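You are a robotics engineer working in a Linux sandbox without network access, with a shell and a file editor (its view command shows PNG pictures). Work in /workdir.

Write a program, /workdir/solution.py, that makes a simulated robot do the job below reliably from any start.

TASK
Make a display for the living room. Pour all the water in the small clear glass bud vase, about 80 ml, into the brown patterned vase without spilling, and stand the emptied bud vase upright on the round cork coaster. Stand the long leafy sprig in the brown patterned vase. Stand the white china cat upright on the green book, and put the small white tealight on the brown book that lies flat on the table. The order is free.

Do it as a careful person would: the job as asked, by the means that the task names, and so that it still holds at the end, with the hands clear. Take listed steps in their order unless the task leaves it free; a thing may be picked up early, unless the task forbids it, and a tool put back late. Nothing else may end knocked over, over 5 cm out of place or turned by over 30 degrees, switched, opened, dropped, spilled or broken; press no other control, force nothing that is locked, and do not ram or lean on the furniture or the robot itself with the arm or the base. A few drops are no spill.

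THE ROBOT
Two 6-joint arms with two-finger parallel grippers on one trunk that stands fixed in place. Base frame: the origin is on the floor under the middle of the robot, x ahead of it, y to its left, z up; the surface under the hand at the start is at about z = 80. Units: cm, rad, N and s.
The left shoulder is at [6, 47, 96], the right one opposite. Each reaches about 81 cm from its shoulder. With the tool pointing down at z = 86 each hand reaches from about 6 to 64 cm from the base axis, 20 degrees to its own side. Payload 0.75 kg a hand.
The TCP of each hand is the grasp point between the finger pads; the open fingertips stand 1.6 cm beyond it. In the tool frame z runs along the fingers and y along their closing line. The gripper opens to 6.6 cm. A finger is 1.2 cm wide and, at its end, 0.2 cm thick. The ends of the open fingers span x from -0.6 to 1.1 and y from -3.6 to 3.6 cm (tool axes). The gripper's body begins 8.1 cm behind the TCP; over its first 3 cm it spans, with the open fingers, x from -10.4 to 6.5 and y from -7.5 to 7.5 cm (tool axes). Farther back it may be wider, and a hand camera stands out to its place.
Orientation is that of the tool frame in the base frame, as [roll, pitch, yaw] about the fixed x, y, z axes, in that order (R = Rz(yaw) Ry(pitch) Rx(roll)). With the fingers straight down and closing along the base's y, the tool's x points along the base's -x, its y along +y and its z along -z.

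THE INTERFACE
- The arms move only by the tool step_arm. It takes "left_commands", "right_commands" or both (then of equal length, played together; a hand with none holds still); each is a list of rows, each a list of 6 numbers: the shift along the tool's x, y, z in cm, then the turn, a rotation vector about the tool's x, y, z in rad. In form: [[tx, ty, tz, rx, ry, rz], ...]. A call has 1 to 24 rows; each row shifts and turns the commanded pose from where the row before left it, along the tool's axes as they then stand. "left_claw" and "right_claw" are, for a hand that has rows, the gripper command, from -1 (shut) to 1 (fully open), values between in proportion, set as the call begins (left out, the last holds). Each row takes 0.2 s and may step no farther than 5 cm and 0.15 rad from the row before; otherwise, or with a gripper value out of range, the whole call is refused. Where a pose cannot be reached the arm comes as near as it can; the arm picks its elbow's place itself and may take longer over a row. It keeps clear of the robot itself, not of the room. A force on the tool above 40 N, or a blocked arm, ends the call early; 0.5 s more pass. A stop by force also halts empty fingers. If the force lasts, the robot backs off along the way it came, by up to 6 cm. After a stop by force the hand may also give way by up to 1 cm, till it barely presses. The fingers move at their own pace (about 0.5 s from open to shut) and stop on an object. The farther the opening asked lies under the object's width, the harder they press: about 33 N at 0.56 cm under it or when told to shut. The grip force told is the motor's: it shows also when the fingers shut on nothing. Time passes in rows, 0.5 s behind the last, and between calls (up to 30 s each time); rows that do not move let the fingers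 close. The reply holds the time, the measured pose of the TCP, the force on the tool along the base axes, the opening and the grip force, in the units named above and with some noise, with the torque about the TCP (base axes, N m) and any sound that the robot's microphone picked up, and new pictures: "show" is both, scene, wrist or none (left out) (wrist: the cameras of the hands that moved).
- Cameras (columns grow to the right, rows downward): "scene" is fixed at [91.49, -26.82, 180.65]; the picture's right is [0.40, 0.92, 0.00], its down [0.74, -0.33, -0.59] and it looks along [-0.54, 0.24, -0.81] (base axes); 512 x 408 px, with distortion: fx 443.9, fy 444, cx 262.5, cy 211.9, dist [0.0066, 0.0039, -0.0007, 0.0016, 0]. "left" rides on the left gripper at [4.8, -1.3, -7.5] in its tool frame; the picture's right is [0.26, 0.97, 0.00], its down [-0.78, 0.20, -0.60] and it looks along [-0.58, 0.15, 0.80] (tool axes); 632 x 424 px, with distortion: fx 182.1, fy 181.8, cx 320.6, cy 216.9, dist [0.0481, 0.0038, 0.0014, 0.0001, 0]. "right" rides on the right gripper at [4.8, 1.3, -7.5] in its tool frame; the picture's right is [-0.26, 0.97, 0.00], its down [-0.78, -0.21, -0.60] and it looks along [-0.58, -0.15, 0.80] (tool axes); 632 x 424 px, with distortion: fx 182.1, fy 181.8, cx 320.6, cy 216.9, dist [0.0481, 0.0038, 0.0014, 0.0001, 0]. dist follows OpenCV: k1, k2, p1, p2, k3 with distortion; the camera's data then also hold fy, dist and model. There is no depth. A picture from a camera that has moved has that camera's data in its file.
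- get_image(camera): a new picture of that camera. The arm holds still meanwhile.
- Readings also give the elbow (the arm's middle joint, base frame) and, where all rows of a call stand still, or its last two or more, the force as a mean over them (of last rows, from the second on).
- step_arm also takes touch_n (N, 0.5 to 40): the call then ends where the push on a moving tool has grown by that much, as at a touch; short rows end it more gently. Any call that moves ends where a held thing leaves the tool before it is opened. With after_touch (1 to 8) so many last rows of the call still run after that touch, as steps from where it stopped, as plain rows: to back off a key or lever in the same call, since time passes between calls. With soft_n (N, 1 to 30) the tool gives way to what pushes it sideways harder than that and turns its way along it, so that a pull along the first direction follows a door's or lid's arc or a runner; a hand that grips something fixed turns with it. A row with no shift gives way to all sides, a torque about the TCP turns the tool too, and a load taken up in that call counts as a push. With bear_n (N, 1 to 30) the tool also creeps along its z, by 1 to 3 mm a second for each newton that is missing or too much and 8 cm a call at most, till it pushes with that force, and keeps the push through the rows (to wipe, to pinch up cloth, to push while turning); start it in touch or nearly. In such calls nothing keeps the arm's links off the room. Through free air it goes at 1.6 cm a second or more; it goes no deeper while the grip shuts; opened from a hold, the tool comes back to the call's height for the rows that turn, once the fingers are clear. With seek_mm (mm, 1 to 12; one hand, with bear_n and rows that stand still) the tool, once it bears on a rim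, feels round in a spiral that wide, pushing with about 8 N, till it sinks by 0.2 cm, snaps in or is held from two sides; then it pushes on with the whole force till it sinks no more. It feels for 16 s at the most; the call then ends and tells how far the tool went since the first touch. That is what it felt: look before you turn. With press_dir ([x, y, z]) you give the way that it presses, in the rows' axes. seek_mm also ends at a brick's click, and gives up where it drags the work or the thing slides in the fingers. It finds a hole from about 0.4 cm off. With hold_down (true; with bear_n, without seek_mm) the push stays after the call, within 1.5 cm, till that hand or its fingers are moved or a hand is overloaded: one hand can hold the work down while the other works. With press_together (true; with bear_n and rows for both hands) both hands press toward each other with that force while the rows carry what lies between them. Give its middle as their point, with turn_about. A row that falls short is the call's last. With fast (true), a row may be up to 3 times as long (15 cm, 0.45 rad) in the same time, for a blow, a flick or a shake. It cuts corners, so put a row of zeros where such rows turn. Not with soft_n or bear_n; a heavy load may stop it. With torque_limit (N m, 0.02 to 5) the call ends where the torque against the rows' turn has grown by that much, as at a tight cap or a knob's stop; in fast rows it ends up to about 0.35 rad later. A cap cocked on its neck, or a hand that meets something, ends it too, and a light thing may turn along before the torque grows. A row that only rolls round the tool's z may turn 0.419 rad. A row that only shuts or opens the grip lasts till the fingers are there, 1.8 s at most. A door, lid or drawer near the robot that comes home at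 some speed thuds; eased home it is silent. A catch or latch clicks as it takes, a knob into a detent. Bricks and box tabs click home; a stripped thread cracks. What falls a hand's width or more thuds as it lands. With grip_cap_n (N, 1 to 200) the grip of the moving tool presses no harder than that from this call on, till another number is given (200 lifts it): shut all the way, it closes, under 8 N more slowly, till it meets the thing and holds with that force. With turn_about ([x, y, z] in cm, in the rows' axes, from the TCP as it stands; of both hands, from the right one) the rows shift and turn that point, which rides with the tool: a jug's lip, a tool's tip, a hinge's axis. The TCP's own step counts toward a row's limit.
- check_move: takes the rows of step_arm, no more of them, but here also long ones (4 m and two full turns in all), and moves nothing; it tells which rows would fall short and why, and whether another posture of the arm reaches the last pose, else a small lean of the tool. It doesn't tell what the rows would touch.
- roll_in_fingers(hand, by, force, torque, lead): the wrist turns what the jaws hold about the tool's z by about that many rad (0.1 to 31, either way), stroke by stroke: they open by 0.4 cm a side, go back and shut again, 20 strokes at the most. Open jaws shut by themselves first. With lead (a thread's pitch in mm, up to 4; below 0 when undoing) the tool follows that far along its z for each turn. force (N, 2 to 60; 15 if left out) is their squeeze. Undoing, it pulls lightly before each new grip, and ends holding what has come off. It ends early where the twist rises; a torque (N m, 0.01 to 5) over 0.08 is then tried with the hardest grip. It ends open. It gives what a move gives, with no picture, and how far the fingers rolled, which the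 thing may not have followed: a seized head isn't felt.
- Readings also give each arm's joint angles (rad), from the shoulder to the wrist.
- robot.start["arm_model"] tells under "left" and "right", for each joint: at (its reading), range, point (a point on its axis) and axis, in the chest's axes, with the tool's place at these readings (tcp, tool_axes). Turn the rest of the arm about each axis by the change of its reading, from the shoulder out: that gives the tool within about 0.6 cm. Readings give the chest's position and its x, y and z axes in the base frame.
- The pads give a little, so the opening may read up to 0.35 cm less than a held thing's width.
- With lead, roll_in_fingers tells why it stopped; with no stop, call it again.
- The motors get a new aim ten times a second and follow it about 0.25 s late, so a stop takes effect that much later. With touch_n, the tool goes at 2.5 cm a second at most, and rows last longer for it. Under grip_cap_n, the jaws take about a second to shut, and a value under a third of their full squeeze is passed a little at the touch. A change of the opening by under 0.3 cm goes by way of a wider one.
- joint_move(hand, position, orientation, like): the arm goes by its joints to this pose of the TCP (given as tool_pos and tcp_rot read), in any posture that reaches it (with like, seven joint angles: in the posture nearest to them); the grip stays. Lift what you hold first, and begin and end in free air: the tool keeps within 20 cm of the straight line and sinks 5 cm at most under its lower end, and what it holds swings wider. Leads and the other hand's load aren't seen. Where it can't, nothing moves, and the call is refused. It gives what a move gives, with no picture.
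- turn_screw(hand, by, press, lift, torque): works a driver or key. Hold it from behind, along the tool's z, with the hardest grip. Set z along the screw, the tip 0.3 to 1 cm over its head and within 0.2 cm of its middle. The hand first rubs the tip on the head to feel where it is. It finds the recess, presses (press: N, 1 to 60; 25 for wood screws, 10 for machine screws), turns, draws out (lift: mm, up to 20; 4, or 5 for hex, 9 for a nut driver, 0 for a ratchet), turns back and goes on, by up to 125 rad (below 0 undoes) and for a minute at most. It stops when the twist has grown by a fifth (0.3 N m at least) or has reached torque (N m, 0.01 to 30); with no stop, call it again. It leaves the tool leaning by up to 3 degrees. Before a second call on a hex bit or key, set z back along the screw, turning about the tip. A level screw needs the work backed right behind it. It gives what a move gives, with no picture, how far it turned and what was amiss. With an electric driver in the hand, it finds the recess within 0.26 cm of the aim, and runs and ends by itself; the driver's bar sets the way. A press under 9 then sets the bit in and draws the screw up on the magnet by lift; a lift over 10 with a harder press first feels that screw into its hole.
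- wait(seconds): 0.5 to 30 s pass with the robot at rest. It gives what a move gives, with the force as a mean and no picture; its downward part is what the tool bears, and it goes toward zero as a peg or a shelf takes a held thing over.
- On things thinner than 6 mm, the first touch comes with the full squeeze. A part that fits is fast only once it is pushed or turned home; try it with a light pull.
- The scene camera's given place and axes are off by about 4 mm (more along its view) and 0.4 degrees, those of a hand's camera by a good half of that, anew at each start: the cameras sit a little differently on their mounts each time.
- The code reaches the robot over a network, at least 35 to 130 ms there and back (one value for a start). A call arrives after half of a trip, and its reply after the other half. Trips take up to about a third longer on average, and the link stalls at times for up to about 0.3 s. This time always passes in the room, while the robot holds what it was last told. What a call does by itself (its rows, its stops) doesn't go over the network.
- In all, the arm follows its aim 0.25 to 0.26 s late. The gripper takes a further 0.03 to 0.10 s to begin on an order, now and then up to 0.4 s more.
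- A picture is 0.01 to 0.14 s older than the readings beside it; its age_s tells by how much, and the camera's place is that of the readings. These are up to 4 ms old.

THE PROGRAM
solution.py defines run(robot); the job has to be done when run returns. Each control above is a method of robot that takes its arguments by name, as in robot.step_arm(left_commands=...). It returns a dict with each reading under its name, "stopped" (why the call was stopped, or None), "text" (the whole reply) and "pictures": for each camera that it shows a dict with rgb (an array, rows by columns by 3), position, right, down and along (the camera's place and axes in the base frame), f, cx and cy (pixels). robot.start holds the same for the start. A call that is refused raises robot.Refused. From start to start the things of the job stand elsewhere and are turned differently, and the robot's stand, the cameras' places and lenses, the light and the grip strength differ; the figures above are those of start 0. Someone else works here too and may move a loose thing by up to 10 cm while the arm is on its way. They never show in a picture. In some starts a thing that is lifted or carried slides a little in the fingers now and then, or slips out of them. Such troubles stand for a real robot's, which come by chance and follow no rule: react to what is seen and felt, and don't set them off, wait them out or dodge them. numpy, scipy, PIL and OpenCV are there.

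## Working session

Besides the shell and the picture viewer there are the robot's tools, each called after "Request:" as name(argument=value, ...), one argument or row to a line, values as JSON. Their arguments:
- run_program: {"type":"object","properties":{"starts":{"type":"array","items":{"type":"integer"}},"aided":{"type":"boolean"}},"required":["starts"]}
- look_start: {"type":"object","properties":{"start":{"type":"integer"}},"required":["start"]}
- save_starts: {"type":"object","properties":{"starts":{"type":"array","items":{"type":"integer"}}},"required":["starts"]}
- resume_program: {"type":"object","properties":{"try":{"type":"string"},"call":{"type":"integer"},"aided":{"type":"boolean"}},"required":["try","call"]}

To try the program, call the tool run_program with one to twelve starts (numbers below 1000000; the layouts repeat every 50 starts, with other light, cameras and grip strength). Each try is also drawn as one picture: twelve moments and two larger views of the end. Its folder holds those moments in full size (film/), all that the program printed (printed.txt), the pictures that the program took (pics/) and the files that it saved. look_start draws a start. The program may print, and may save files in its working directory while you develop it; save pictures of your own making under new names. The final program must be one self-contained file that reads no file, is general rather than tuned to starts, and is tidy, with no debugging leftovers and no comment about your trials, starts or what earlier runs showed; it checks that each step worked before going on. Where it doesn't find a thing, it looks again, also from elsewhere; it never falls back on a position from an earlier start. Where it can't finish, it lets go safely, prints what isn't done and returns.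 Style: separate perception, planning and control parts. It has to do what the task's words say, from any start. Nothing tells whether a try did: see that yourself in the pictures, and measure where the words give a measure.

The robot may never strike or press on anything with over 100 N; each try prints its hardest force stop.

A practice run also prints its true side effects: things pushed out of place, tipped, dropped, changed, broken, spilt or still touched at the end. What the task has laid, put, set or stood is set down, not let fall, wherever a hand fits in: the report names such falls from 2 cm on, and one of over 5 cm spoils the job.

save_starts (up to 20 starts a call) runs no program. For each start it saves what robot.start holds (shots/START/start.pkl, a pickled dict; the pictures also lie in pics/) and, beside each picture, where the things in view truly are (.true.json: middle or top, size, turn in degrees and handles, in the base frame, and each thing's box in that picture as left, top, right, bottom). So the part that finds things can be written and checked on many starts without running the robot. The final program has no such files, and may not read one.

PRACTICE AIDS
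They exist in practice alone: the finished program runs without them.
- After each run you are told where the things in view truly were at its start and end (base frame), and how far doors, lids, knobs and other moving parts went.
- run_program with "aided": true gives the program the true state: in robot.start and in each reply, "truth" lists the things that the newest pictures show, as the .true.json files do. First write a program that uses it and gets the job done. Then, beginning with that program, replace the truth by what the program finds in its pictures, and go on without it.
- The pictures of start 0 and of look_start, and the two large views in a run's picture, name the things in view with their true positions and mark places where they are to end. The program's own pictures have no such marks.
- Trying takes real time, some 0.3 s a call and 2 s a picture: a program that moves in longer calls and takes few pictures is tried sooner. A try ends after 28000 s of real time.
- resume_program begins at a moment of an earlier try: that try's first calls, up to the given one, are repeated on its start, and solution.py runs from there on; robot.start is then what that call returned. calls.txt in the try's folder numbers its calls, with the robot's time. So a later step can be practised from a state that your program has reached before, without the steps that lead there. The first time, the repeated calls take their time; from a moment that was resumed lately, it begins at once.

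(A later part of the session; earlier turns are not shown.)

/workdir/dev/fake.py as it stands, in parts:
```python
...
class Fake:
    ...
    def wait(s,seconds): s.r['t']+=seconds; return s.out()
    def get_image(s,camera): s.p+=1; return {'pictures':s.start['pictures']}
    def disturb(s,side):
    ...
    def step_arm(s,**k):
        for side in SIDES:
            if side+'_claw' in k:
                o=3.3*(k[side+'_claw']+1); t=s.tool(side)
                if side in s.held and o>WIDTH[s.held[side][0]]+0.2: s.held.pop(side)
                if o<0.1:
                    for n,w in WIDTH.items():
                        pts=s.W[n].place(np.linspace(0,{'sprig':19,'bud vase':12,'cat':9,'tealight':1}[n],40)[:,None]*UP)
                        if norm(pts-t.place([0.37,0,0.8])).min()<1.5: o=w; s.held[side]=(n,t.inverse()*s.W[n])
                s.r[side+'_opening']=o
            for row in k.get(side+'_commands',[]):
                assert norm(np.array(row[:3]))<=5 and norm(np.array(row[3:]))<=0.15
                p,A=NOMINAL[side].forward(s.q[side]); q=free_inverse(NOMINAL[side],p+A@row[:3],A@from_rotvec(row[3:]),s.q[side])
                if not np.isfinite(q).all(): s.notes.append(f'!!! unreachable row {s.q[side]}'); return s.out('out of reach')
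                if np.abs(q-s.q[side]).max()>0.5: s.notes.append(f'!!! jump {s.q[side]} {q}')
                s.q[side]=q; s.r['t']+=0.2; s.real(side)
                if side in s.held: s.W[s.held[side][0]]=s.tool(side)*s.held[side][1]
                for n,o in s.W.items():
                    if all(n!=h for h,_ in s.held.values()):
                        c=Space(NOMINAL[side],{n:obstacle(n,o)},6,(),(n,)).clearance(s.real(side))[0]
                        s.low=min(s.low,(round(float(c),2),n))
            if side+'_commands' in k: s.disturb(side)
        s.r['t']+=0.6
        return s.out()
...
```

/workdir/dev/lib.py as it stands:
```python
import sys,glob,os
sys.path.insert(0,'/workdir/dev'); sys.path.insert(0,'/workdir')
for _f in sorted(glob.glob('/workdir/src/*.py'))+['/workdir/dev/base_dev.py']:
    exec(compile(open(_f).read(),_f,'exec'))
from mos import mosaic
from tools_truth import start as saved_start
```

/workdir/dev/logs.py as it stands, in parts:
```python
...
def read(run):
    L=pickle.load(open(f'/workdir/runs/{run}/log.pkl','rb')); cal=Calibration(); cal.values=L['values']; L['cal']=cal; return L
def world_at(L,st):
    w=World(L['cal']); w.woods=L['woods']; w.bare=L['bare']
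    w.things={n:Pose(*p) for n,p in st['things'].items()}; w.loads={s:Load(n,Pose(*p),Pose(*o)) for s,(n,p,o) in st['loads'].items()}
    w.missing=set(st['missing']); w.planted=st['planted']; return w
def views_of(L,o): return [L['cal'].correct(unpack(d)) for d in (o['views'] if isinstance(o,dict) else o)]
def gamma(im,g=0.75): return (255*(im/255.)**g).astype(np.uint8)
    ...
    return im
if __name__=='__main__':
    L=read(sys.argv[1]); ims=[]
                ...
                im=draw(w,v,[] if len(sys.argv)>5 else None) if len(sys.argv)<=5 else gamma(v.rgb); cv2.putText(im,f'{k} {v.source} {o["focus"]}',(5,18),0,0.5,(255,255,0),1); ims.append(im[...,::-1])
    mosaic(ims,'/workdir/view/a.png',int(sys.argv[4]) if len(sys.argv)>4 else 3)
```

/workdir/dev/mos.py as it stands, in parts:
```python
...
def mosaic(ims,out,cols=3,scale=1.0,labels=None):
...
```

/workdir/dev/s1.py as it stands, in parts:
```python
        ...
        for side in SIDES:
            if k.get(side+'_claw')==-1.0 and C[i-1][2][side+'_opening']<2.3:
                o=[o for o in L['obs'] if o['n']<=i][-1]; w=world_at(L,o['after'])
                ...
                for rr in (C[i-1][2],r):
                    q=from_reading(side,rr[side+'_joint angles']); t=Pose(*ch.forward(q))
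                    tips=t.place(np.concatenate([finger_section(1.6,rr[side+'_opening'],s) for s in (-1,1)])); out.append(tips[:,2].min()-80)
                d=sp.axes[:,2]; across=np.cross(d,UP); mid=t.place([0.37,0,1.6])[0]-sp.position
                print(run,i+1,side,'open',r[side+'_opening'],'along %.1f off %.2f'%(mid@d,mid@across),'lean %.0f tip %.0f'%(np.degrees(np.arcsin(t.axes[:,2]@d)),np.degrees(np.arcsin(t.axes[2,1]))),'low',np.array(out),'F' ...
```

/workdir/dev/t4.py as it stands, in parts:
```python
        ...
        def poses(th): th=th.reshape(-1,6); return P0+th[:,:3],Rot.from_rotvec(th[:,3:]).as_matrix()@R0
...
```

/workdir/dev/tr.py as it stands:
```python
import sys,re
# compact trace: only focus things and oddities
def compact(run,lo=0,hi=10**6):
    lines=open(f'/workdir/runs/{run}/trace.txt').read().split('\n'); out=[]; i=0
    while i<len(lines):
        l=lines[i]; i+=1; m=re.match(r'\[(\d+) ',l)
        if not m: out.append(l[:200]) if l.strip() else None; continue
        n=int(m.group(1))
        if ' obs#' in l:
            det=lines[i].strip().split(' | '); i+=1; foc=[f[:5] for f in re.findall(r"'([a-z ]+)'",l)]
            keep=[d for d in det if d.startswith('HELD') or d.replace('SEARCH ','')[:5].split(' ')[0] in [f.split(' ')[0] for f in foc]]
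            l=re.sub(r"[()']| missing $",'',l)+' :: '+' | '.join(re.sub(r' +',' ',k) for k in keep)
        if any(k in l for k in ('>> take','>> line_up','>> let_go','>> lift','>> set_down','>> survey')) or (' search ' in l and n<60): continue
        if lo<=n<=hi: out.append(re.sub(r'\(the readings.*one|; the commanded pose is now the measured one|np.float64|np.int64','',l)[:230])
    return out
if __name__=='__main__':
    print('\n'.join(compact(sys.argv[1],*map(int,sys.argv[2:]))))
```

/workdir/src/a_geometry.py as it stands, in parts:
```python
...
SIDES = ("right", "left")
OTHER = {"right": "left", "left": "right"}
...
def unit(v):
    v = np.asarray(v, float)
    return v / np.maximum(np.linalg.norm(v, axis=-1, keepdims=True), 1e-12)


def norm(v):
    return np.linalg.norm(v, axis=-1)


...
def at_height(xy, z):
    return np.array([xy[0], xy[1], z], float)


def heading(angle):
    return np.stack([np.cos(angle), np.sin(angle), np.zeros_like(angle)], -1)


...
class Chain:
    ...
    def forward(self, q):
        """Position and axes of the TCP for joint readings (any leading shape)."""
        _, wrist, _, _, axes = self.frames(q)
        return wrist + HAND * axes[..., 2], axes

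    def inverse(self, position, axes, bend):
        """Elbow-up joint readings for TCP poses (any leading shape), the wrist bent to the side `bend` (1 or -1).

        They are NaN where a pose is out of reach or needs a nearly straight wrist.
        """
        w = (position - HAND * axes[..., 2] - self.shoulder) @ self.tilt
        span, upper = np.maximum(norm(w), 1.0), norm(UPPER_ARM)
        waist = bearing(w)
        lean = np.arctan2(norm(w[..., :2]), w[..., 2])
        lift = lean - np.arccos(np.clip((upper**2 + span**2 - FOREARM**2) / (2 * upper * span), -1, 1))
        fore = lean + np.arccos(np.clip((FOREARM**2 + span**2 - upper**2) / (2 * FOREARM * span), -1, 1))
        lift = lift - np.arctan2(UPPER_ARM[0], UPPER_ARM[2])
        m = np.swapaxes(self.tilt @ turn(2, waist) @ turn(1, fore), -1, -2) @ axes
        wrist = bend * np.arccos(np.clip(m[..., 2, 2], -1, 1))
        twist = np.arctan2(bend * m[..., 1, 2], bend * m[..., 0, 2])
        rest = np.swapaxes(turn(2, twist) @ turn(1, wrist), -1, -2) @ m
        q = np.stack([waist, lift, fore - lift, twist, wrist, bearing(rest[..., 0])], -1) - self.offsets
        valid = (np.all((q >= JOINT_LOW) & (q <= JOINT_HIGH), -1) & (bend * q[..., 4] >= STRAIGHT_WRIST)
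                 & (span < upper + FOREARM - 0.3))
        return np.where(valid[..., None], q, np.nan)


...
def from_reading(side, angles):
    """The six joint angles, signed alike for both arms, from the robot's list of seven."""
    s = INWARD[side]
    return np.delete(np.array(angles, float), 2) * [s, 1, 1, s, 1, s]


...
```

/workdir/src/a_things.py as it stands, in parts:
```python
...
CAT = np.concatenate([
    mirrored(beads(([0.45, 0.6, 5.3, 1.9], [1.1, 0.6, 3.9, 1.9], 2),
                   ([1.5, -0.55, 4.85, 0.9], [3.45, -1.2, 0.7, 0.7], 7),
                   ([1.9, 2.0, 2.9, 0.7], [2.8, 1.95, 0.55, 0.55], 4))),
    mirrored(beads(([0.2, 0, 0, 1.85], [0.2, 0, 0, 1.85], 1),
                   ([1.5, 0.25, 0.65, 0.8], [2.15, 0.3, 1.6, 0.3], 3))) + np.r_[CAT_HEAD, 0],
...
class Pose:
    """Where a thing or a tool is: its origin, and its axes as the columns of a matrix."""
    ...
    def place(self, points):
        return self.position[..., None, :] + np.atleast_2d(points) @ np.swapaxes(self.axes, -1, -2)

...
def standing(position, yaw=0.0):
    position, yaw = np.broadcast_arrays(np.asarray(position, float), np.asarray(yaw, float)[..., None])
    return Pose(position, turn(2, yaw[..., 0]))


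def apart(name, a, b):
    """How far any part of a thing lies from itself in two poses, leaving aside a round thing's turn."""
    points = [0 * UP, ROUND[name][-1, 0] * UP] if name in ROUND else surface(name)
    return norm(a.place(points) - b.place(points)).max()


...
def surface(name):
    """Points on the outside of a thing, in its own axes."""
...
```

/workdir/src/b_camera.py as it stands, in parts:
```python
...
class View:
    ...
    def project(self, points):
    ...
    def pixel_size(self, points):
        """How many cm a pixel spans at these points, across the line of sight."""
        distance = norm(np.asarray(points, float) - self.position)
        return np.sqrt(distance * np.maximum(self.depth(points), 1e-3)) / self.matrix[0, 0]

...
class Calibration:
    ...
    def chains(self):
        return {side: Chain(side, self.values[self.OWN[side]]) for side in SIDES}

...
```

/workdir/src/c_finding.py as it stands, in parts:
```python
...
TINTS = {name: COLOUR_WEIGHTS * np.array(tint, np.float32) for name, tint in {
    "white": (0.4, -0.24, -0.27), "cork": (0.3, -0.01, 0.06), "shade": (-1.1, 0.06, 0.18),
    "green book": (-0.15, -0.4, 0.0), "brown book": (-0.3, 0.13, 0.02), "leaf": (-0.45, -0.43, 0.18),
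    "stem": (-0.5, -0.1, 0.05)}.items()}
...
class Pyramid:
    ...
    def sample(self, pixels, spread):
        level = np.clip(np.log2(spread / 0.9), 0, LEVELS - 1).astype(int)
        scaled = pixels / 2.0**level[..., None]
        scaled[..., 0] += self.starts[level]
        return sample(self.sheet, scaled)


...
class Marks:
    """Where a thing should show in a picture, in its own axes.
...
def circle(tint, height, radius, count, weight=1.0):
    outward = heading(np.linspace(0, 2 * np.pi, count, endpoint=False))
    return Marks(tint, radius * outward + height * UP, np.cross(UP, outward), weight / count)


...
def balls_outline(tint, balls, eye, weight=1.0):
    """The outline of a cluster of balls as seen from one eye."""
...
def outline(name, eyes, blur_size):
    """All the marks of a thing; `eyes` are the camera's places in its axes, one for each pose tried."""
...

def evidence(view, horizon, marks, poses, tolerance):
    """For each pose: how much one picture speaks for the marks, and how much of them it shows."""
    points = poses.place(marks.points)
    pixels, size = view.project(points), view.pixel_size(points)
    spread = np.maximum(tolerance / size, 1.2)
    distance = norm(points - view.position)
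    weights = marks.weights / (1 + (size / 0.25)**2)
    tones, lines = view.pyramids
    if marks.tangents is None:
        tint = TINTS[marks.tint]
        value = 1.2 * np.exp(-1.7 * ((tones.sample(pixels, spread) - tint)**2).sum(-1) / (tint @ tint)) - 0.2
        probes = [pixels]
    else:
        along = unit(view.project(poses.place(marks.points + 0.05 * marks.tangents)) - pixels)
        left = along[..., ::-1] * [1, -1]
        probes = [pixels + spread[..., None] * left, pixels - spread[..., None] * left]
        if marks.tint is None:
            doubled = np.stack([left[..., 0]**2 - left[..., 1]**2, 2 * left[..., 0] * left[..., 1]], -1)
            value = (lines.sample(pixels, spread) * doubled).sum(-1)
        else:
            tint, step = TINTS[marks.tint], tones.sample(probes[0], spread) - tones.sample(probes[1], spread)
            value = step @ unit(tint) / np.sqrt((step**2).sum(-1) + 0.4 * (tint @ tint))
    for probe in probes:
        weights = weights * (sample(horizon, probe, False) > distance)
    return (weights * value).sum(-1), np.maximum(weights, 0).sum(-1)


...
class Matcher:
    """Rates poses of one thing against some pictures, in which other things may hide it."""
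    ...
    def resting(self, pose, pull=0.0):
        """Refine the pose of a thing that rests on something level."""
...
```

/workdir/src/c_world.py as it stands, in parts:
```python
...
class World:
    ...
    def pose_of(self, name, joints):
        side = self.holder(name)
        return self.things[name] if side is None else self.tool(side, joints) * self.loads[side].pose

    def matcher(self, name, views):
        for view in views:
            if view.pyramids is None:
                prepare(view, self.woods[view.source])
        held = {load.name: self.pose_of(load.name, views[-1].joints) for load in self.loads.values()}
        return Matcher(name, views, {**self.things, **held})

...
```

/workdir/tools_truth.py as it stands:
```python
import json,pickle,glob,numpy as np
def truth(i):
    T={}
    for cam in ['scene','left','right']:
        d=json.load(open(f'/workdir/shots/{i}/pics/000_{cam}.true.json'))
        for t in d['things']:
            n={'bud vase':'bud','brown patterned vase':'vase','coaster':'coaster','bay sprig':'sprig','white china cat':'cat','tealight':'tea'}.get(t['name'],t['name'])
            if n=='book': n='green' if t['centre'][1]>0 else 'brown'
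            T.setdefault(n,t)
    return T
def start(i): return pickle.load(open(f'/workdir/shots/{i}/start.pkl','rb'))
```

```bash
cd /workdir/dev; export OMP_NUM_THREADS=1 OPENBLAS_NUM_THREADS=1; cat > cl.py <<'E'
# calls listing
from logs import *
L=read(sys.argv[1]); C=L['calls']
for i in range(int(sys.argv[2])-1,int(sys.argv[3])):
    name,k,r,wa=C[i]
    if name=='get_image': continue
    side=k.get('hand') or next((s for s in SIDES if s+'_commands' in k),'right')
    q=from_reading(side,r[side+'_joint angles']); t=Pose(*L['cal'].chains[side].forward(q))
    print(i+1,name[:5],side[0],'rows',len(k.get(side+'_commands',[])),'claw',k.get(side+'_claw'),'t',r['t'],'p',t.position,'q',q,'open',r[side+'_opening'],'F',r[side+'_contact_force'],'Fo',r[OTHER[side]+'_contact_force'],(r['stopped'] or '')[:60], 'HEARD' if 'heard' in r['text'] else '', r['text'][r['text'].index('out of reach')-150:][:330] if 'out of reach' in r['text'] else '')
E
python3 cl.py 012_start13 177 183; python3 cl.py 012_start13 216 223;  python3 cl.py 012_start32 217 223; python3 cl.py 012_start10 231 234; python3 cl.py 012_start19 153 157
```

```text
178 step_ r rows 5 claw None t 354.6 p [59.48 -5.46 82.08] q [ 0.52  1.08  0.76  0.67  0.87 -1.38] open 2.05 F [-12.2, -8.8, 7.9] Fo [-3.8, 3.7, 0.7]   
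179 step_ r rows 6 claw -1.0 t 356.6 p [59.48 -5.44 81.88] q [ 0.52  1.08  0.76  0.68  0.87 -1.39] open 0.47 F [-22.3, -12.3, 7.9] Fo [-3.5, 3.7, -0.1]   
180 step_ r rows 9 claw None t 359.0 p [59.6  -5.51 86.37] q [ 0.52  1.03  0.71  0.62  0.96 -1.31] open 0.02 F [-3.1, -1.3, -8.4] Fo [-2.2, 4.3, 0.5]   
181 step_ r rows 4 claw -0.3939393939393939 t 360.6 p [59.65 -5.42 87.01] q [ 0.52  1.02  0.71  0.62  0.96 -1.32] open 2.01 F [30.3, 17.5, -4.0] Fo [-2.9, 2.9, 0.3]  HEARD 
182 step_ r rows 10 claw None t 363.3 p [59.14 -8.81 97.73] q [ 0.47  0.84  0.69  0.58  1.15 -1.23] open 2.01 F [-1.2, -0.7, -10.0] Fo [-3.2, 2.7, 0.3]   
183 step_ r rows 4 claw 1.0 t 364.9 p [59.27 -8.85 98.33] q [ 0.47  0.84  0.68  0.57  1.15 -1.23] open 6.58 F [22.7, 12.7, 0.0] Fo [-3.1, 2.5, 0.9]   
217 step_ r rows 5 claw None t 416.7 p [60.49 -5.96 81.78] q [0.52 1.15 0.6  0.53 0.97 1.88] open 2.09 F [-27.2, -16.6, 8.4] Fo [-3.7, 4.0, 0.4]   
218 step_ r rows 6 claw -1.0 t 418.7 p [60.46 -5.85 81.55] q [0.52 1.16 0.59 0.53 0.97 1.88] open 0.47 F [-27.0, -16.0, 7.0] Fo [-3.6, 4.1, -0.8]   
219 step_ r rows 9 claw None t 421.3 p [60.77 -5.93 86.46] q [0.52 1.11 0.51 0.49 1.07 1.95] open 0.47 F [14.5, 7.9, -5.4] Fo [-2.4, 2.4, 0.3]   
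220 step_ l rows 7 claw None t 422.7 p [ 44.9    7.21 109.85] q [-0.77  0.17  1.44 -0.07  0.7  -0.01] open 6.55 F [-10.0, 10.6, -8.0] Fo [11.2, 5.5, 1.8] stopped in row 4 (right hand): the force on the tool passed   
221 step_ r rows 10 claw None t 425.8 p [60.13 -8.83 96.37] q [0.48 0.99 0.41 0.46 1.3  2.03] open 0.0 F [5.6, 2.8, 3.9] Fo [1.4, 1.1, 0.1] stopped in row 10 (right hand): the held thing left the tool HEARD 
222 joint r rows 0 claw None t 426.6 p [60.12 -8.84 96.95] q [0.48 0.99 0.4  0.46 1.31 2.04] open 0.0 F [-7.0, -3.3, -1.9] Fo [-0.4, 0.7, 0.1]   
223 step_ r rows 4 claw -0.3939393939393939 t 428.3 p [60.19 -8.83 96.82] q [0.48 1.   0.39 0.46 1.31 2.04] open 2.0 F [15.3, 7.4, 4.9] Fo [1.4, 0.6, 0.3]   
218 step_ l rows 5 claw None t 406.0 p [60.51 14.24 81.8 ] q [-0.54  0.98  0.82  0.01  1.06  1.13] open 2.09 F [4.6, -2.7, 10.0] Fo [-6.5, -8.8, -1.5]   
219 step_ l rows 6 claw -1.0 t 408.0 p [60.6  14.18 81.84] q [-0.54  0.98  0.82  0.01  1.06  1.13] open 0.43 F [1.0, -0.4, 7.5] Fo [-5.7, -8.2, -0.8]   
220 step_ l rows 9 claw None t 409.2 p [60.6  14.28 82.98] q [-0.54  0.96  0.82  0.01  1.07  1.12] open 0.01 F [-10.9, 7.1, 0.3] Fo [7.6, 10.0, 7.2] stopped in row 4 (left hand): the held thing left the tool;   
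221 joint l rows 0 claw None t 410.0 p [60.62 14.31 83.06] q [-0.54  0.96  0.82  0.01  1.08  1.12] open 0.01 F [-9.3, 5.1, -2.6] Fo [7.2, 9.7, 5.2]   
222 step_ l rows 4 claw -0.3939393939393939 t 411.6 p [60.6  14.28 83.06] q [-0.54  0.96  0.82  0.01  1.08  1.12] open 2.03 F [-0.1, -0.9, -1.7] Fo [6.3, 8.4, 5.4]   
223 step_ l rows 10 claw None t 414.2 p [59.34 15.15 94.94] q [-0.54  0.81  0.72  0.01  1.33  1.12] open 2.03 F [-1.8, 1.4, -9.4] Fo [5.3, 7.3, 3.2]   
232 step_ r rows 4 claw 1.0 t 387.3 p [ 26.79 -26.77  92.74] q [ 1.46  0.07  2.83  1.21 -1.32 -0.3 ] open 6.59 F [-2.1, 7.1, -4.5] Fo [2.9, -2.2, 3.6]   
233 step_ r rows 16 claw None t 389.7 p [ 29.22 -14.04 103.57] q [ 0.97 -0.33  2.38  1.01 -0.04 -0.59] open 6.59 F [-4.3, 3.3, -5.2] Fo [2.8, -2.6, 2.0]   ing: 6.59
right_grip_force: 0.2
right_joint angles: [0.972, -0.333, 0.0, 2.384, 1.014, -0.037, -0.593]
right_elbow: [3.48, -50.61, 126.19]
right hand out of reach, approached as far as the arm can: row 8 (row 8: the arm can't take that pose from this posture; short by 0.4 cm and 0.017 rad)
right joints allow a turn about the too
234 joint r rows 0 claw None t 390.7 p [ 29.17 -14.05 103.63] q [ 0.97 -0.34  2.38  1.04 -0.04 -0.62] open 6.59 F [2.0, -0.6, 1.1] Fo [2.3, -0.9, 2.2]   
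153 step_ l rows 14 claw None t 303.4 p [ 36.63  -5.42 112.25] q [-1.05  0.3   1.22  0.01  0.66  0.01] open 6.59 F [-7.0, 14.8, -6.1] Fo [2.0, 3.8, -3.9]   
154 step_ r rows 4 claw 0.5151515151515151 t 305.7 p [ 21.97 -35.78 121.  ] q [ 0.32 -0.8   1.82  0.27  1.55 -0.4 ] open 5.01 F [2.6, -2.0, -5.6] Fo [-6.5, 13.2, -4.4]   
155 step_ r rows 13 claw None t 308.3 p [ 42.05 -31.72 102.46] q [ 0.4  -0.35  2.42  0.33  0.03 -0.42] open 5.01 F [2.9, -2.8, 7.6] Fo [-4.9, 11.0, -2.9]   _opening: 5.01
right_grip_force: 0.0
right_joint angles: [0.4, -0.354, 0.0, 2.416, 0.33, 0.026, -0.424]
right_elbow: [1.4, -48.88, 126.12]
right hand out of reach, approached as far as the arm can: row 9 (row 9: the arm can't take that pose from this posture; short by 3.0 cm and 0.087 rad)
right joints allow a turn about the too
156 joint r rows 0 claw None t 309.4 p [ 41.99 -31.71 102.36] q [ 0.4  -0.35  2.42  0.36  0.03 -0.45] open 5.01 F [-0.1, -0.1, -0.6] Fo [-5.3, 10.4, -1.8]   
157 step_ r rows 4 claw 1.0 t 311.0 p [ 42.03 -31.7  102.43] q [ 0.4  -0.35  2.42  0.36  0.03 -0.46] open 6.59 F [-2.7, -0.3, -2.4] Fo [-3.9, 8.9, -2.7]   
```

```bash
cd /workdir; python3 dev/tr.py 012_start19 | head -75
```

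```text
[53 131s] calibration True [-0.01 -0.17 -0.27  0.97 -0.35  0.92] [ 0.65  0.39  0.45 -0.85  0.34 -0.57]
[53 131s] >> move cat
[53 131s] >> pick cat to_goal cat_grasps
[58 167s] obs#0 cat, shift 0.08 :: cat 0.39/1.7/0.1
[62 169s] obs#1 cat, shift 0.11 :: cat 0.38/1.5/0.1
[64 173s] reach_for True opening 3.86 q [-0.77  0.65  1.17  0.01  1.3   0.29]
[66 180s] STOPPED stopped in row 17 (left hand): the held thing left the tool
[66 180s] TROUBLE the left arm was stopped: stopped in row 17 (left hand): the held thing left the tool @ send < follow < go < line_up < set_down < move
[66 180s] >> recover
[69 185s] >> review
[74 190s] obs#2  shift 3.46 :: 
[74 190s] >> move tealight
[74 190s] >> pick tealight to_goal tealight_grasps
[80 200s] obs#3 tealight, shift 0.04 :: teali 0.73/1.6/0.0
[86 204s] obs#4 tealight, shift 0.04 :: teali 0.71/1.5/0.0
[88 208s] reach_for True opening 3.65 q [ 1.13  0.9   1.04 -0.03  0.69 -0.01]
[94 219s] obs#5 tealight, brown book shift 0.27 :: HELD teali 0.45/0.7/0.3 d=[-0.13 -0.22 0.09] r=[-1.91 2.11 -0. ] | brown 0.36/0.9/0.2 | SEARCH brown b 0.27/0.8 at [ 42.48 -41.43 80. ]
[104 232s] obs#6 tealight, shift 0.39 :: teali 0.57/1.0/0.4 | SEARCH tealigh 0.57/1.0 at [ 33.73 -42.02 82.4 ]
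[107 242s] >> pour
[107 242s] >> pick bud vase pour_and_place bud_grasps
[113 252s] obs#7 bud vase, shift 0.13 :: bud v 0.45/2.9/0.1
[118 256s] obs#8 bud vase, shift 0.31 :: bud v 0.45/2.6/0.3
[120 260s] reach_for True opening 1.51 q [ 0.5   0.33  2.35 -0.01 -0.83 -0.01]
[126 266s] obs#9 bud vase, vase shift 1.55 :: HELD bud v 0.28/1.1/1.6 d=[-0.7 0.39 -1.33] r=[ 3.76 3.76 -0. ] | vase 0.61/1.9/0.0
[127 270s] TROUBLE the right hand cannot go on with the bud vase as it holds it @ line_up < pour
[127 270s] >> recover
[132 275s] obs#10 bud vase, shift 2.60 :: HELD bud v 0.53/0.7/2.6 d=[ 0.14 -1.76 -1.9 ] r=[-7.17 -2.51 0. ]
[136 277s] obs#11 bud vase, shift 0.16 :: HELD bud v 0.51/0.8/0.2 d=[0.08 0.03 0.13] r=[ 0.3 0. -0. ]
[146 289s] obs#12 bud vase, shift 0.39 :: bud v 0.40/1.7/0.4
[147 292s] >> review
[152 298s] obs#13  shift 0.00 :: 
[152 298s] >> pour
[152 298s] >> pick bud vase pour_and_place bud_grasps
[155 308s] OUT OF REACH
[155 308s] TROUBLE the right arm was stopped: out of reach @ send < follow < go < pick < take < pour
[155 308s] >> recover
[155 308s] >> review
[162 317s] obs#14  shift 0.00 :: 
[162 317s] >> pour
[162 317s] >> pick bud vase pour_and_place bud_grasps
[168 328s] obs#15 bud vase, shift 0.04 :: bud v 0.44/2.9/0.0
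[173 332s] obs#16 bud vase, shift 0.18 :: bud v 0.45/2.6/0.2
[175 336s] reach_for True opening 1.49 q [ 0.5   0.32  2.37 -0.03 -0.84 -0.01]
[181 343s] obs#17 bud vase, vase shift 0.32 :: HELD bud v 0.43/1.3/0.3 d=[0.18 0.21 0.17] r=[0.95 0. 0. ] | vase 0.57/2.0/0.1
[181 343s] >> tip right ((0.9168343685841535), (-1))
[186 347s] obs#18 bud vase, vase shift 0.20 missing {coaster} :: HELD bud v 0.49/1.5/0.2 d=[-0.09 -0.18 0. ] r=[-0. 0.3 0. ] | vase 0.65/1.6/0.1 | coast 0.23/0.3/0.4 | SEARCH coaster 0.25/0.3 at [31.87 -7.56 80. ]
[195 368s] obs#19 bud vase, vase shift 0.77 missing {coaster} :: HELD bud v 0.43/1.2/0.8 d=[-0.72 0.27 -0.05] r=[ 0.3 3.11 -0. ] | vase 0.55/2.0/0.1 | coast 0.32/0.4/0.2
[195 368s] water line 0.31
[196 372s] >> move bud vase
[199 372s] search coaster False SEARCH coaster 0.40/0.7 at [31.92 -7.57 80.  ]
[199 372s] no watch right
[199 372s] no watch right
[207 382s] search coaster True SEARCH coaster 0.52/2.2 at [32.33 -7.61 80.  ]
[212 390s] obs#22 bud vase, coaster shift 1.01 :: HELD bud v 0.45/1.2/1.0 d=[ 0.98 -0.23 0.11] r=[-1.55 -4.66 -0. ] | coast 0.37/0.5/0.2 | SEARCH coaster 0.38/0.5 at [31.83 -7.38 80. ]
[221 400s] obs#23 bud vase, shift 0.10 :: bud v 0.42/2.5/0.1
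[223 406s] >> plant
[223 406s] >> pick sprig offer stem_end_grasps
[230 421s] obs#24 sprig, shift 0.12 :: sprig 0.40/1.0/0.1
[234 423s] obs#25 sprig, shift 0.22 :: sprig 0.41/0.8/0.2
[236 427s] reach_for True opening 0.44 q [-0.62  1.07  0.65  0.01  1.09 -2.15]
[243 440s] obs#26 sprig, shift 1.21 :: HELD sprig 0.36/0.9/1.2 d=[-0.11 -0.01 -0.18] r=[ 1.81 0.67 -0. ]
[243 440s] >> pick sprig insertion offered_stem_grasps ('right',)
[248 445s] obs#27 sprig, shift 0.22 :: HELD sprig 0.32/0.9/0.2 d=[-0.01 0. 0.08] r=[0.03 0.35 0. ]
[254 449s] obs#28 sprig, shift 0.17 :: HELD sprig 0.34/0.8/0.2 d=[ 0.11 -0.13 0.01] r=[-0.16 -0.35 0. ]
[256 453s] reach_for True opening 0.47 q [ 0.88  0.29  1.44  0.07  1.05 -0.23]
[267 476s] obs#29 sprig, vase shift 1.54 :: HELD sprig 0.21/1.4/1.5 d=[0.03 1.52 0.27] r=[ 4.68 -0.83 -0. ] | vase 0.67/1.5/0.0
[271 478s] obs#30 sprig, vase shift 0.29 :: HELD sprig 0.26/1.4/0.3 d=[-0.01 0.1 0.17] r=[ 0.35 0.35 -0. ] | vase 0.66/1.5/0.0
[276 483s] obs#31 sprig, shift 0.25 :: HELD sprig 0.24/1.1/0.2 d=[ 0. 0.11 -0.13] r=[ 0.51 -0. 0. ]
[283 504s] >> review
[286 504s] obs#32  shift 0.00 :: 
[286 504s] leaves 0.28
[286 504s] >> finish
[286 504s] cpu 71
```

```bash
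cd /workdir/dev; export OMP_NUM_THREADS=1 OPENBLAS_NUM_THREADS=1; cat q1.py; cat mos.py; cat > cr.py <<'E'
# crops round a thing: run name k1,k2 [plain]
from logs import *
def crop(w,v,name,overlay=True,size=240,half=8.):
    p=w.pose_of(name,v.joints); mid=p.place(surface(name)).mean(0); u=v.project(mid); r=half/v.pixel_size(mid)
    if not (0<u[0]<v.size[0] and 0<u[1]<v.size[1]): return None
    s=size/(2*r); M=np.array([[s,0,size/2-s*u[0]],[0,s,size/2-s*u[1]]]); im=cv2.warpAffine(gamma(v.rgb),M,(size,size),flags=cv2.INTER_CUBIC)
    if overlay:
        for m in outline(name,p.inverse().place(v.position),0.1):
            if m.tangents is None: continue
            for x in v.project(p.place(m.points[0] if m.points.ndim==3 else m.points)): cv2.circle(im,tuple(np.rint(M@np.r_[x,1]).astype(int).tolist()),1,(255,0,255),-1)
    return np.ascontiguousarray(im[...,::-1])
if __name__=='__main__':
    ims=[]; name=sys.argv[1]
    for a in sys.argv[2:]:
        run,ks=a.split(':'); L=read(run)
        for k in ks.split(','):
            o=L['obs'][int(k)]; w=world_at(L,o['after'])
            for v in views_of(L,o)[-3:]:
                im=crop(w,v,name,half=14. if name=='bud vase' else 22. if name=='sprig' else 8.)
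                if im is not None: cv2.putText(im,f'{run[9:]}:{k} {v.source}',(3,14),0,0.45,(0,255,255),1); ims.append(im)
    mosaic(ims,'/workdir/view/a.png',6)
E
python3 cr.py cat 012_start13:0,2,3,34 012_start5:3,27,32 012_start36:0,2; python3 - <<'E'
from logs import *
for run,n in (('012_start10',233),('012_start19',155)):
    L=read(run); name,k,r,wa=L['calls'][n-1]
    print(r['text'][r['text'].index('out of reach')-12:][:700]); print(wa['right'], from_reading('right',r['right_joint angles']))
E
```

```text
# present / absent scores and re-finding, from logged observations
from logs import *
rng=np.random.default_rng(0); rows=[]
for run in sys.argv[2:]:
    L=read(run)
    for k,o in enumerate(L['obs']):
        if o['focus'][:1] in (('search',),('leaves',)) or k%2: continue
        w=world_at(L,o['after']); vs=views_of(L,o)
        for n,p in list(w.things.items()):
            if n in w.missing and n!='coaster': continue
            m=w.matcher(n,vs); t=time.process_time(); here=m.resting(p,0.08); t1=time.process_time()-t
            q=p.shifted(rng.uniform(4,10)*heading(np.array(rng.uniform(0,6.3)))); w.things[n]=q
            away=m.resting(q,0.08); t=time.process_time(); there=m.search(w.spots(n,13.0)); t2=time.process_time()-t; w.things[n]=p
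            rows.append((run,k,n,n in o['focus'],here.score,here.shown,away.score,away.shown,there.score,there.shown,apart(n,there.pose,p),t1,t2))
pickle.dump(rows,open(sys.argv[1],'wb'))
import cv2,sys,numpy as np
def mosaic(ims,out,cols=3,scale=1.0,labels=None):
    ims=[cv2.imread(i) if isinstance(i,str) else i for i in ims]
    if scale!=1: ims=[cv2.resize(i,None,fx=scale,fy=scale,interpolation=cv2.INTER_CUBIC if scale>1 else cv2.INTER_AREA) for i in ims]
    h=max(i.shape[0] for i in ims); w=max(i.shape[1] for i in ims)
    rows=-(-len(ims)//cols); M=np.zeros((rows*h,cols*w,3),np.uint8)
    for k,i in enumerate(ims):
        i=np.ascontiguousarray(i.copy())
        if labels: cv2.putText(i,str(labels[k]),(3,14),0,0.5,(0,255,255),1)
        M[k//cols*h:k//cols*h+i.shape[0],k%cols*w:k%cols*w+i.shape[1]]=i
    cv2.imwrite(out,M)
if __name__=='__main__':
    fs=sys.argv[4:]
    mosaic(fs,sys.argv[1],int(sys.argv[2]),float(sys.argv[3]),[f.split('/')[-1][:-4] for f in fs])

right hand out of reach, approached as far as the arm can: row 8 (row 8: the arm can't take that pose from this posture; short by 0.4 cm and 0.017 rad)
right joints allow a turn about the tool's z of: [4.363, -2.793]
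chest position: [0.01, 0.01, 96.0]
chest axes: [[1.0, 0.0, 0.0], [0.0, 1.0, 0.0], [0.0, 0.0, 1.0]]
(array([ 0.36, -0.8 ,  1.84,  0.23,  1.54, -0.35]), array([ 0.36, -0.81,  1.83,  0.22,  1.53, -0.36])) [ 0.97 -0.33  2.38  1.01 -0.04 -0.59]

right hand out of reach, approached as far as the arm can: row 9 (row 9: the arm can't take that pose from this posture; short by 3.0 cm and 0.087 rad)
right joints allow a turn about the tool's z of: [4.887, -3.491]
chest position: [-0.0, -0.0, 96.0]
chest axes: [[1.0, 0.0, 0.0], [0.0, 1.0, 0.0], [0.0, 0.0, 1.0]]
(array([ 0.5 ,  0.12,  2.61, -0.02, -0.89, -0.02]), array([ 0.51,  0.14,  2.61, -0.01, -0.91, -0.02])) [ 0.4  -0.35  2.42  0.33  0.03 -0.42]
```

View /workdir/view/a.png

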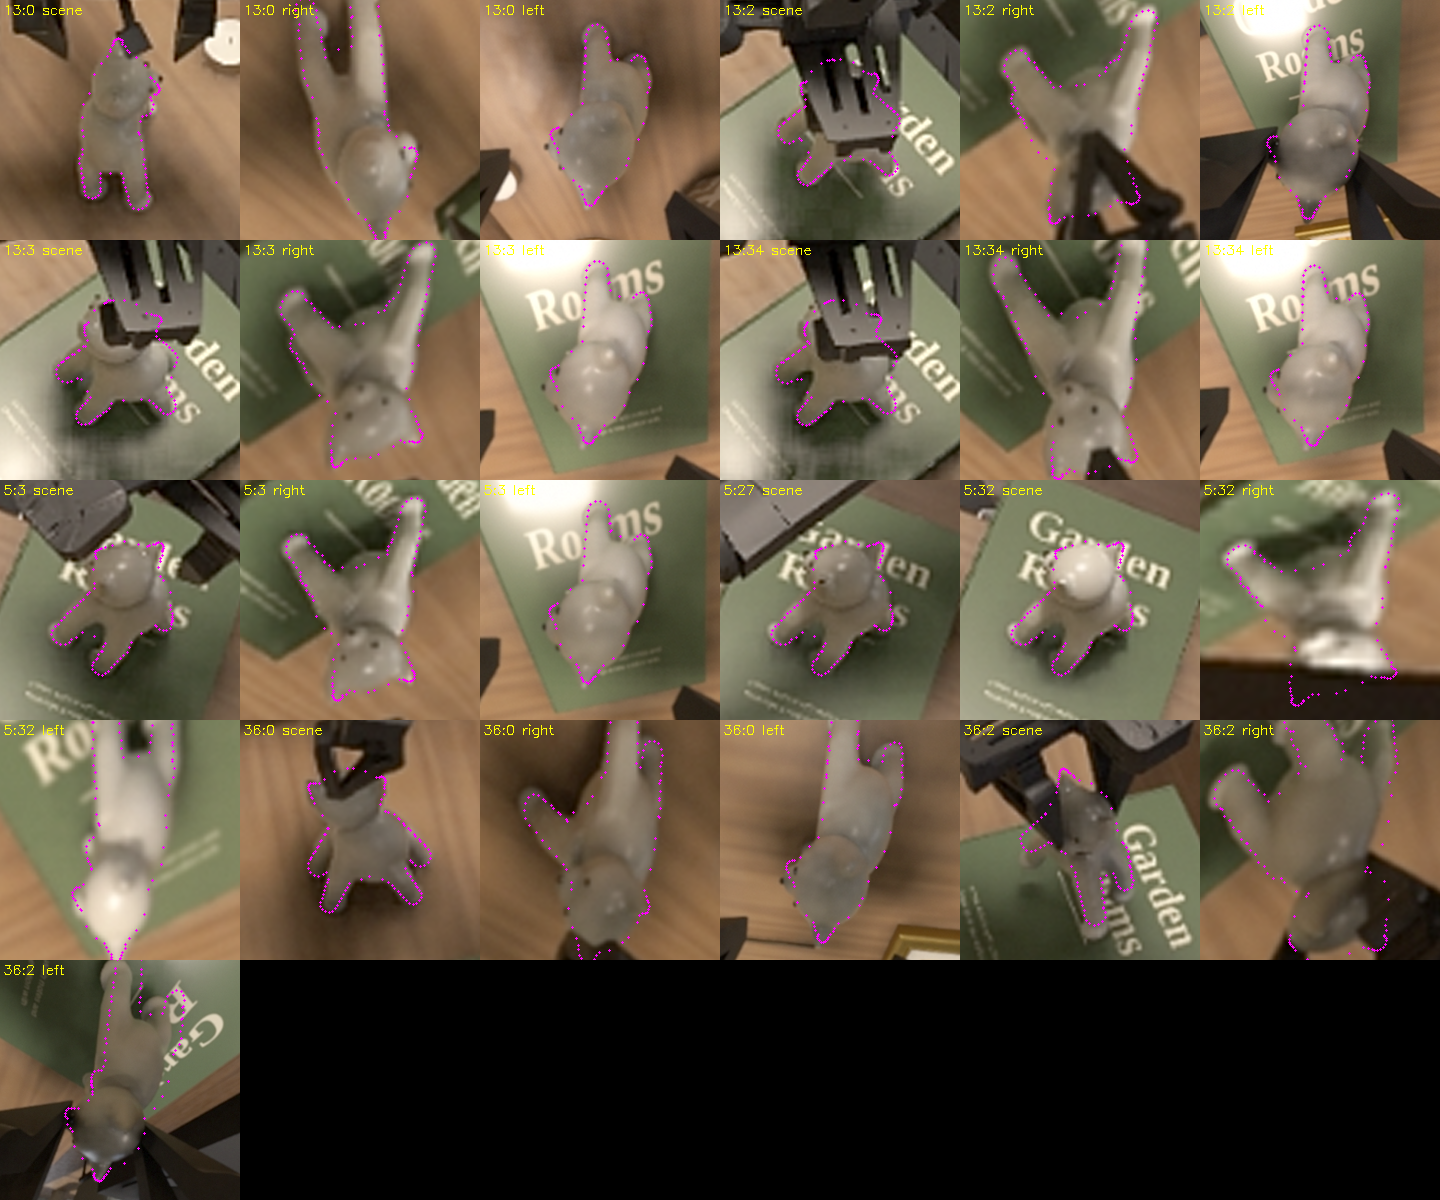

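```bash
cd /workdir/dev; export OMP_NUM_THREADS=1 OPENBLAS_NUM_THREADS=1; cat > q2.py <<'E'
# colours inside / outside the cat and tealight, by support
from logs import *
import glob
rows={}
for run in sorted(os.path.basename(p) for p in glob.glob('/workdir/runs/012_*')):
    L=read(run)
    for k,o in enumerate(L['obs']):
        if o['focus'][:1] in (('search',),('leaves',)) or k%2: continue
        w=world_at(L,o['after']); vs=views_of(L,o)
        for n in ('cat','tealight','coaster'):
            if n not in w.things: continue
            p=w.things[n]; m=w.matcher(n,vs)
            for v,h in zip(vs,m.horizons):
                mk=outline(n,p.inverse().place(v.position),0.1)[1]; pts=p.place(mk.points); px=v.project(pts)
                ok=sample(h,px,False)>norm(pts-v.position)
                if ok.any(): rows.setdefault((n,p.position[2]>81,v.source=='scene'),[]).append(v.pyramids[0].sample(px,np.full(len(px),1.2))[ok].mean(0))
for k,v in sorted(rows.items()): v=np.array(v); print(k,len(v),np.percentile(v,[5,50,95],axis=0).T.round(2).tolist())
print({k:v.round(2) for k,v in TINTS.items()})
E
time python3 q2.py
```

```text
('cat', np.False_, False) 28 [[-0.04, -0.02, 0.06], [-0.23, -0.18, -0.16], [-0.26, -0.21, -0.18]]
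('cat', np.False_, True) 14 [[-0.15, -0.1, -0.06], [-0.18, -0.09, -0.07], [-0.2, -0.04, 0.01]]
('cat', np.True_, False) 129 [[-0.08, 0.03, 0.12], [-0.26, -0.23, -0.19], [-0.29, -0.23, -0.13]]
('cat', np.True_, True) 154 [[-0.12, -0.02, 0.03], [-0.23, -0.15, -0.12], [-0.22, -0.08, -0.03]]
('coaster', np.False_, False) 64 [[-0.03, 0.06, 0.1], [-0.03, -0.01, 0.02], [0.01, 0.05, 0.07]]
('coaster', np.False_, True) 121 [[-0.08, 0.04, 0.07], [-0.01, 0.05, 0.09], [0.05, 0.16, 0.19]]
('tealight', np.False_, False) 47 [[-0.06, 0.11, 0.2], [-0.26, -0.23, -0.2], [-0.31, -0.29, -0.23]]
('tealight', np.False_, True) 37 [[-0.07, 0.13, 0.18], [-0.25, -0.18, -0.14], [-0.3, -0.2, -0.14]]
('tealight', np.True_, False) 63 [[-0.01, 0.14, 0.19], [-0.25, -0.23, -0.18], [-0.31, -0.3, -0.24]]
('tealight', np.True_, True) 120 [[-0.03, 0.13, 0.17], [-0.23, -0.17, -0.15], [-0.29, -0.19, -0.14]]
{'white': array([ 0.1 , -0.24, -0.27], dtype=float32), 'cork': array([ 0.08, -0.01,  0.06], dtype=float32), 'shade': array([-0.28,  0.06,  0.18], dtype=float32), 'green book': array([-0.04, -0.4 ,  0.  ], dtype=float32), 'brown book': array([-0.08,  0.13,  0.02], dtype=float32), 'leaf': array([-0.11, -0.43,  0.18], dtype=float32), 'stem': array([-0.12, -0.1 ,  0.05], dtype=float32)}
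real	0m19.435s
user	0m18.541s
sys	0m0.733s
```

```bash
cd /workdir/dev; export OMP_NUM_THREADS=1 OPENBLAS_NUM_THREADS=1; cat > q3.py <<'E'
# cat: variants of the outline's evidence; present against best wrong place
from logs import *
import lib,glob
G=lib.__dict__
G['TINTS']['china']=np.array([0.02,-0.2,-0.19],np.float32)
base_outline=outline; MODE=dict(diff=False)
def evidence(view, horizon, marks, poses, tolerance):
    points = poses.place(marks.points)
    pixels, size = view.project(points), view.pixel_size(points)
    spread = np.maximum(tolerance / size, 1.2)
    distance = norm(points - view.position)
    weights = marks.weights / (1 + (size / 0.25)**2)
    tones, lines = view.pyramids
    if marks.tangents is None:
        tint = TINTS[marks.tint]
        value = 1.2 * np.exp(-1.7 * ((tones.sample(pixels, spread) - tint)**2).sum(-1) / (tint @ tint)) - 0.2
        probes = [pixels]
    else:
        along = unit(view.project(poses.place(marks.points + 0.05 * marks.tangents)) - pixels)
        left = along[..., ::-1] * [1, -1]
        probes = [pixels + spread[..., None] * left, pixels - spread[..., None] * left]
        if marks.tint is None:
            doubled = np.stack([left[..., 0]**2 - left[..., 1]**2, 2 * left[..., 0] * left[..., 1]], -1)
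            value = (lines.sample(pixels, spread) * doubled).sum(-1)
        else:
            tint, a, b = TINTS[marks.tint], tones.sample(probes[0], spread), tones.sample(probes[1], spread)
            step=a-b
            gain = norm(b-tint)-norm(a-tint) if MODE['diff'] else step @ unit(tint)
            value = gain / np.sqrt((step**2).sum(-1) + 0.4 * (tint @ tint))
    for probe in probes:
        weights = weights * (sample(horizon, probe, False) > distance)
    return (weights * value).sum(-1), np.maximum(weights, 0).sum(-1)
G['evidence']=evidence
def mk(tint,we,wl,ws):
    def f(name,eyes,blur_size):
        o=balls_outline(tint,CAT,eyes.mean(0),1.0); out=[replace(o,weights=o.weights*we),Marks(tint,CAT[::3,:3],None,ws/len(CAT[::3]))]
        return out+([replace(o,tint=None,weights=o.weights*wl)] if wl else [])
    return f
V={'now':(mk('white',.8,0,.2),False),'china':(mk('china',.8,0,.2),False),'diff':(mk('china',.8,0,.2),True),'lines':(mk('china',.45,.45,.1),False),'both':(mk('china',.45,.45,.1),True),'both2':(mk('china',.35,.5,.15),True)}
rng=np.random.default_rng(0); rows={}
rate0=Matcher.rate
for run in sys.argv[1:]:
    L=read(run); seen=0
    for k,o in enumerate(L['obs']):
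        if o['focus'][:1] in (('search',),('leaves',)) or (k%4 and k>3) or k>28: continue
        w=world_at(L,o['after']); vs=views_of(L,o)
        if 'cat' not in w.things: continue
        p=w.things['cat']; m=w.matcher('cat',vs)
        qs=[standing(at_height(p.position+rng.uniform(5,9)*heading(np.array(rng.uniform(0,6.3))),p.position[2]),rng.uniform(0,6.3)) for _ in range(2)]
        for name,(f,diff) in V.items():
            MODE['diff']=diff; Matcher.rate=lambda s,poses,tol,marks_of=f: rate0(s,poses,tol,marks_of)
            here=m.resting(p,0.08); aw=[m.resting(q,0.0) for q in qs]
            if here.shown>0.3: rows.setdefault((p.position[2]>81,name),[]).append((here.score,max([a.score for a in aw if apart('cat',a.pose,p)>4]+[0]),apart('cat',here.pose,p)))
for k,v in sorted(rows.items()): v=np.array(v); print(k,len(v),'present',np.percentile(v[:,0],[0,10,50]),'wrong',np.percentile(v[:,1],[50,90,100]),'moved',np.percentile(v[:,2],[50,100]))
E
(python3 q3.py 012_start{0,2,3,5,7,10} > /tmp/o1 &  python3 q3.py 012_start{13,19,24,28,32,36} > /tmp/o2; wait); cat /tmp/o1 /tmp/o2
```

```text
(np.False_, 'both') 13 present [0.38 0.4  0.42] wrong [0.08 0.1  0.11] moved [0.12 0.34]
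(np.False_, 'both2') 13 present [0.4  0.41 0.44] wrong [0.1  0.12 0.14] moved [0.12 0.28]
(np.False_, 'china') 13 present [0.38 0.39 0.44] wrong [0.07 0.1  0.12] moved [0.   0.08]
(np.False_, 'diff') 13 present [0.35 0.36 0.4 ] wrong [0.08 0.13 0.15] moved [0.11 0.32]
(np.False_, 'lines') 13 present [0.4  0.41 0.44] wrong [0.08 0.1  0.11] moved [0.09 0.23]
(np.False_, 'now') 13 present [0.33 0.37 0.39] wrong [0.06 0.09 0.11] moved [0.   0.04]
(np.True_, 'both') 38 present [0.23 0.29 0.34] wrong [0.1  0.14 0.21] moved [0.26 0.46]
(np.True_, 'both2') 38 present [0.24 0.3  0.36] wrong [0.11 0.15 0.21] moved [0.26 0.44]
(np.True_, 'china') 38 present [0.05 0.13 0.2 ] wrong [0.09 0.15 0.19] moved [0.23 1.27]
(np.True_, 'diff') 38 present [0.26 0.28 0.35] wrong [0.12 0.17 0.23] moved [0.22 0.5 ]
(np.True_, 'lines') 38 present [0.13 0.18 0.26] wrong [0.09 0.14 0.24] moved [0.2  0.51]
(np.True_, 'now') 38 present [0.06 0.15 0.21] wrong [0.1  0.17 0.19] moved [0.18 0.6 ]
(np.False_, 'both') 12 present [0.4  0.41 0.45] wrong [0.08 0.12 0.13] moved [0.12 0.28]
(np.False_, 'both2') 12 present [0.42 0.43 0.46] wrong [0.09 0.12 0.15] moved [0.12 0.28]
(np.False_, 'china') 12 present [0.41 0.42 0.44] wrong [0.07 0.1  0.16] moved [0.   0.13]
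(np.False_, 'diff') 12 present [0.35 0.36 0.43] wrong [0.07 0.12 0.14] moved [0.12 0.19]
(np.False_, 'lines') 12 present [0.43 0.44 0.45] wrong [0.08 0.1  0.13] moved [0.11 0.2 ]
(np.False_, 'now') 12 present [0.37 0.37 0.39] wrong [0.07 0.11 0.14] moved [0.   0.13]
(np.True_, 'both') 40 present [0.25 0.29 0.36] wrong [0.1  0.16 0.2 ] moved [0.25 0.43]
(np.True_, 'both2') 40 present [0.28 0.31 0.38] wrong [0.11 0.17 0.22] moved [0.24 0.43]
(np.True_, 'china') 40 present [0.13 0.16 0.23] wrong [0.1  0.15 0.24] moved [0.18 0.61]
(np.True_, 'diff') 40 present [0.25 0.29 0.36] wrong [0.13 0.2  0.28] moved [0.3  0.71]
(np.True_, 'lines') 40 present [0.2  0.23 0.29] wrong [0.09 0.14 0.17] moved [0.19 0.41]
(np.True_, 'now') 40 present [0.12 0.18 0.26] wrong [0.11 0.17 0.25] moved [0.18 0.46]
```

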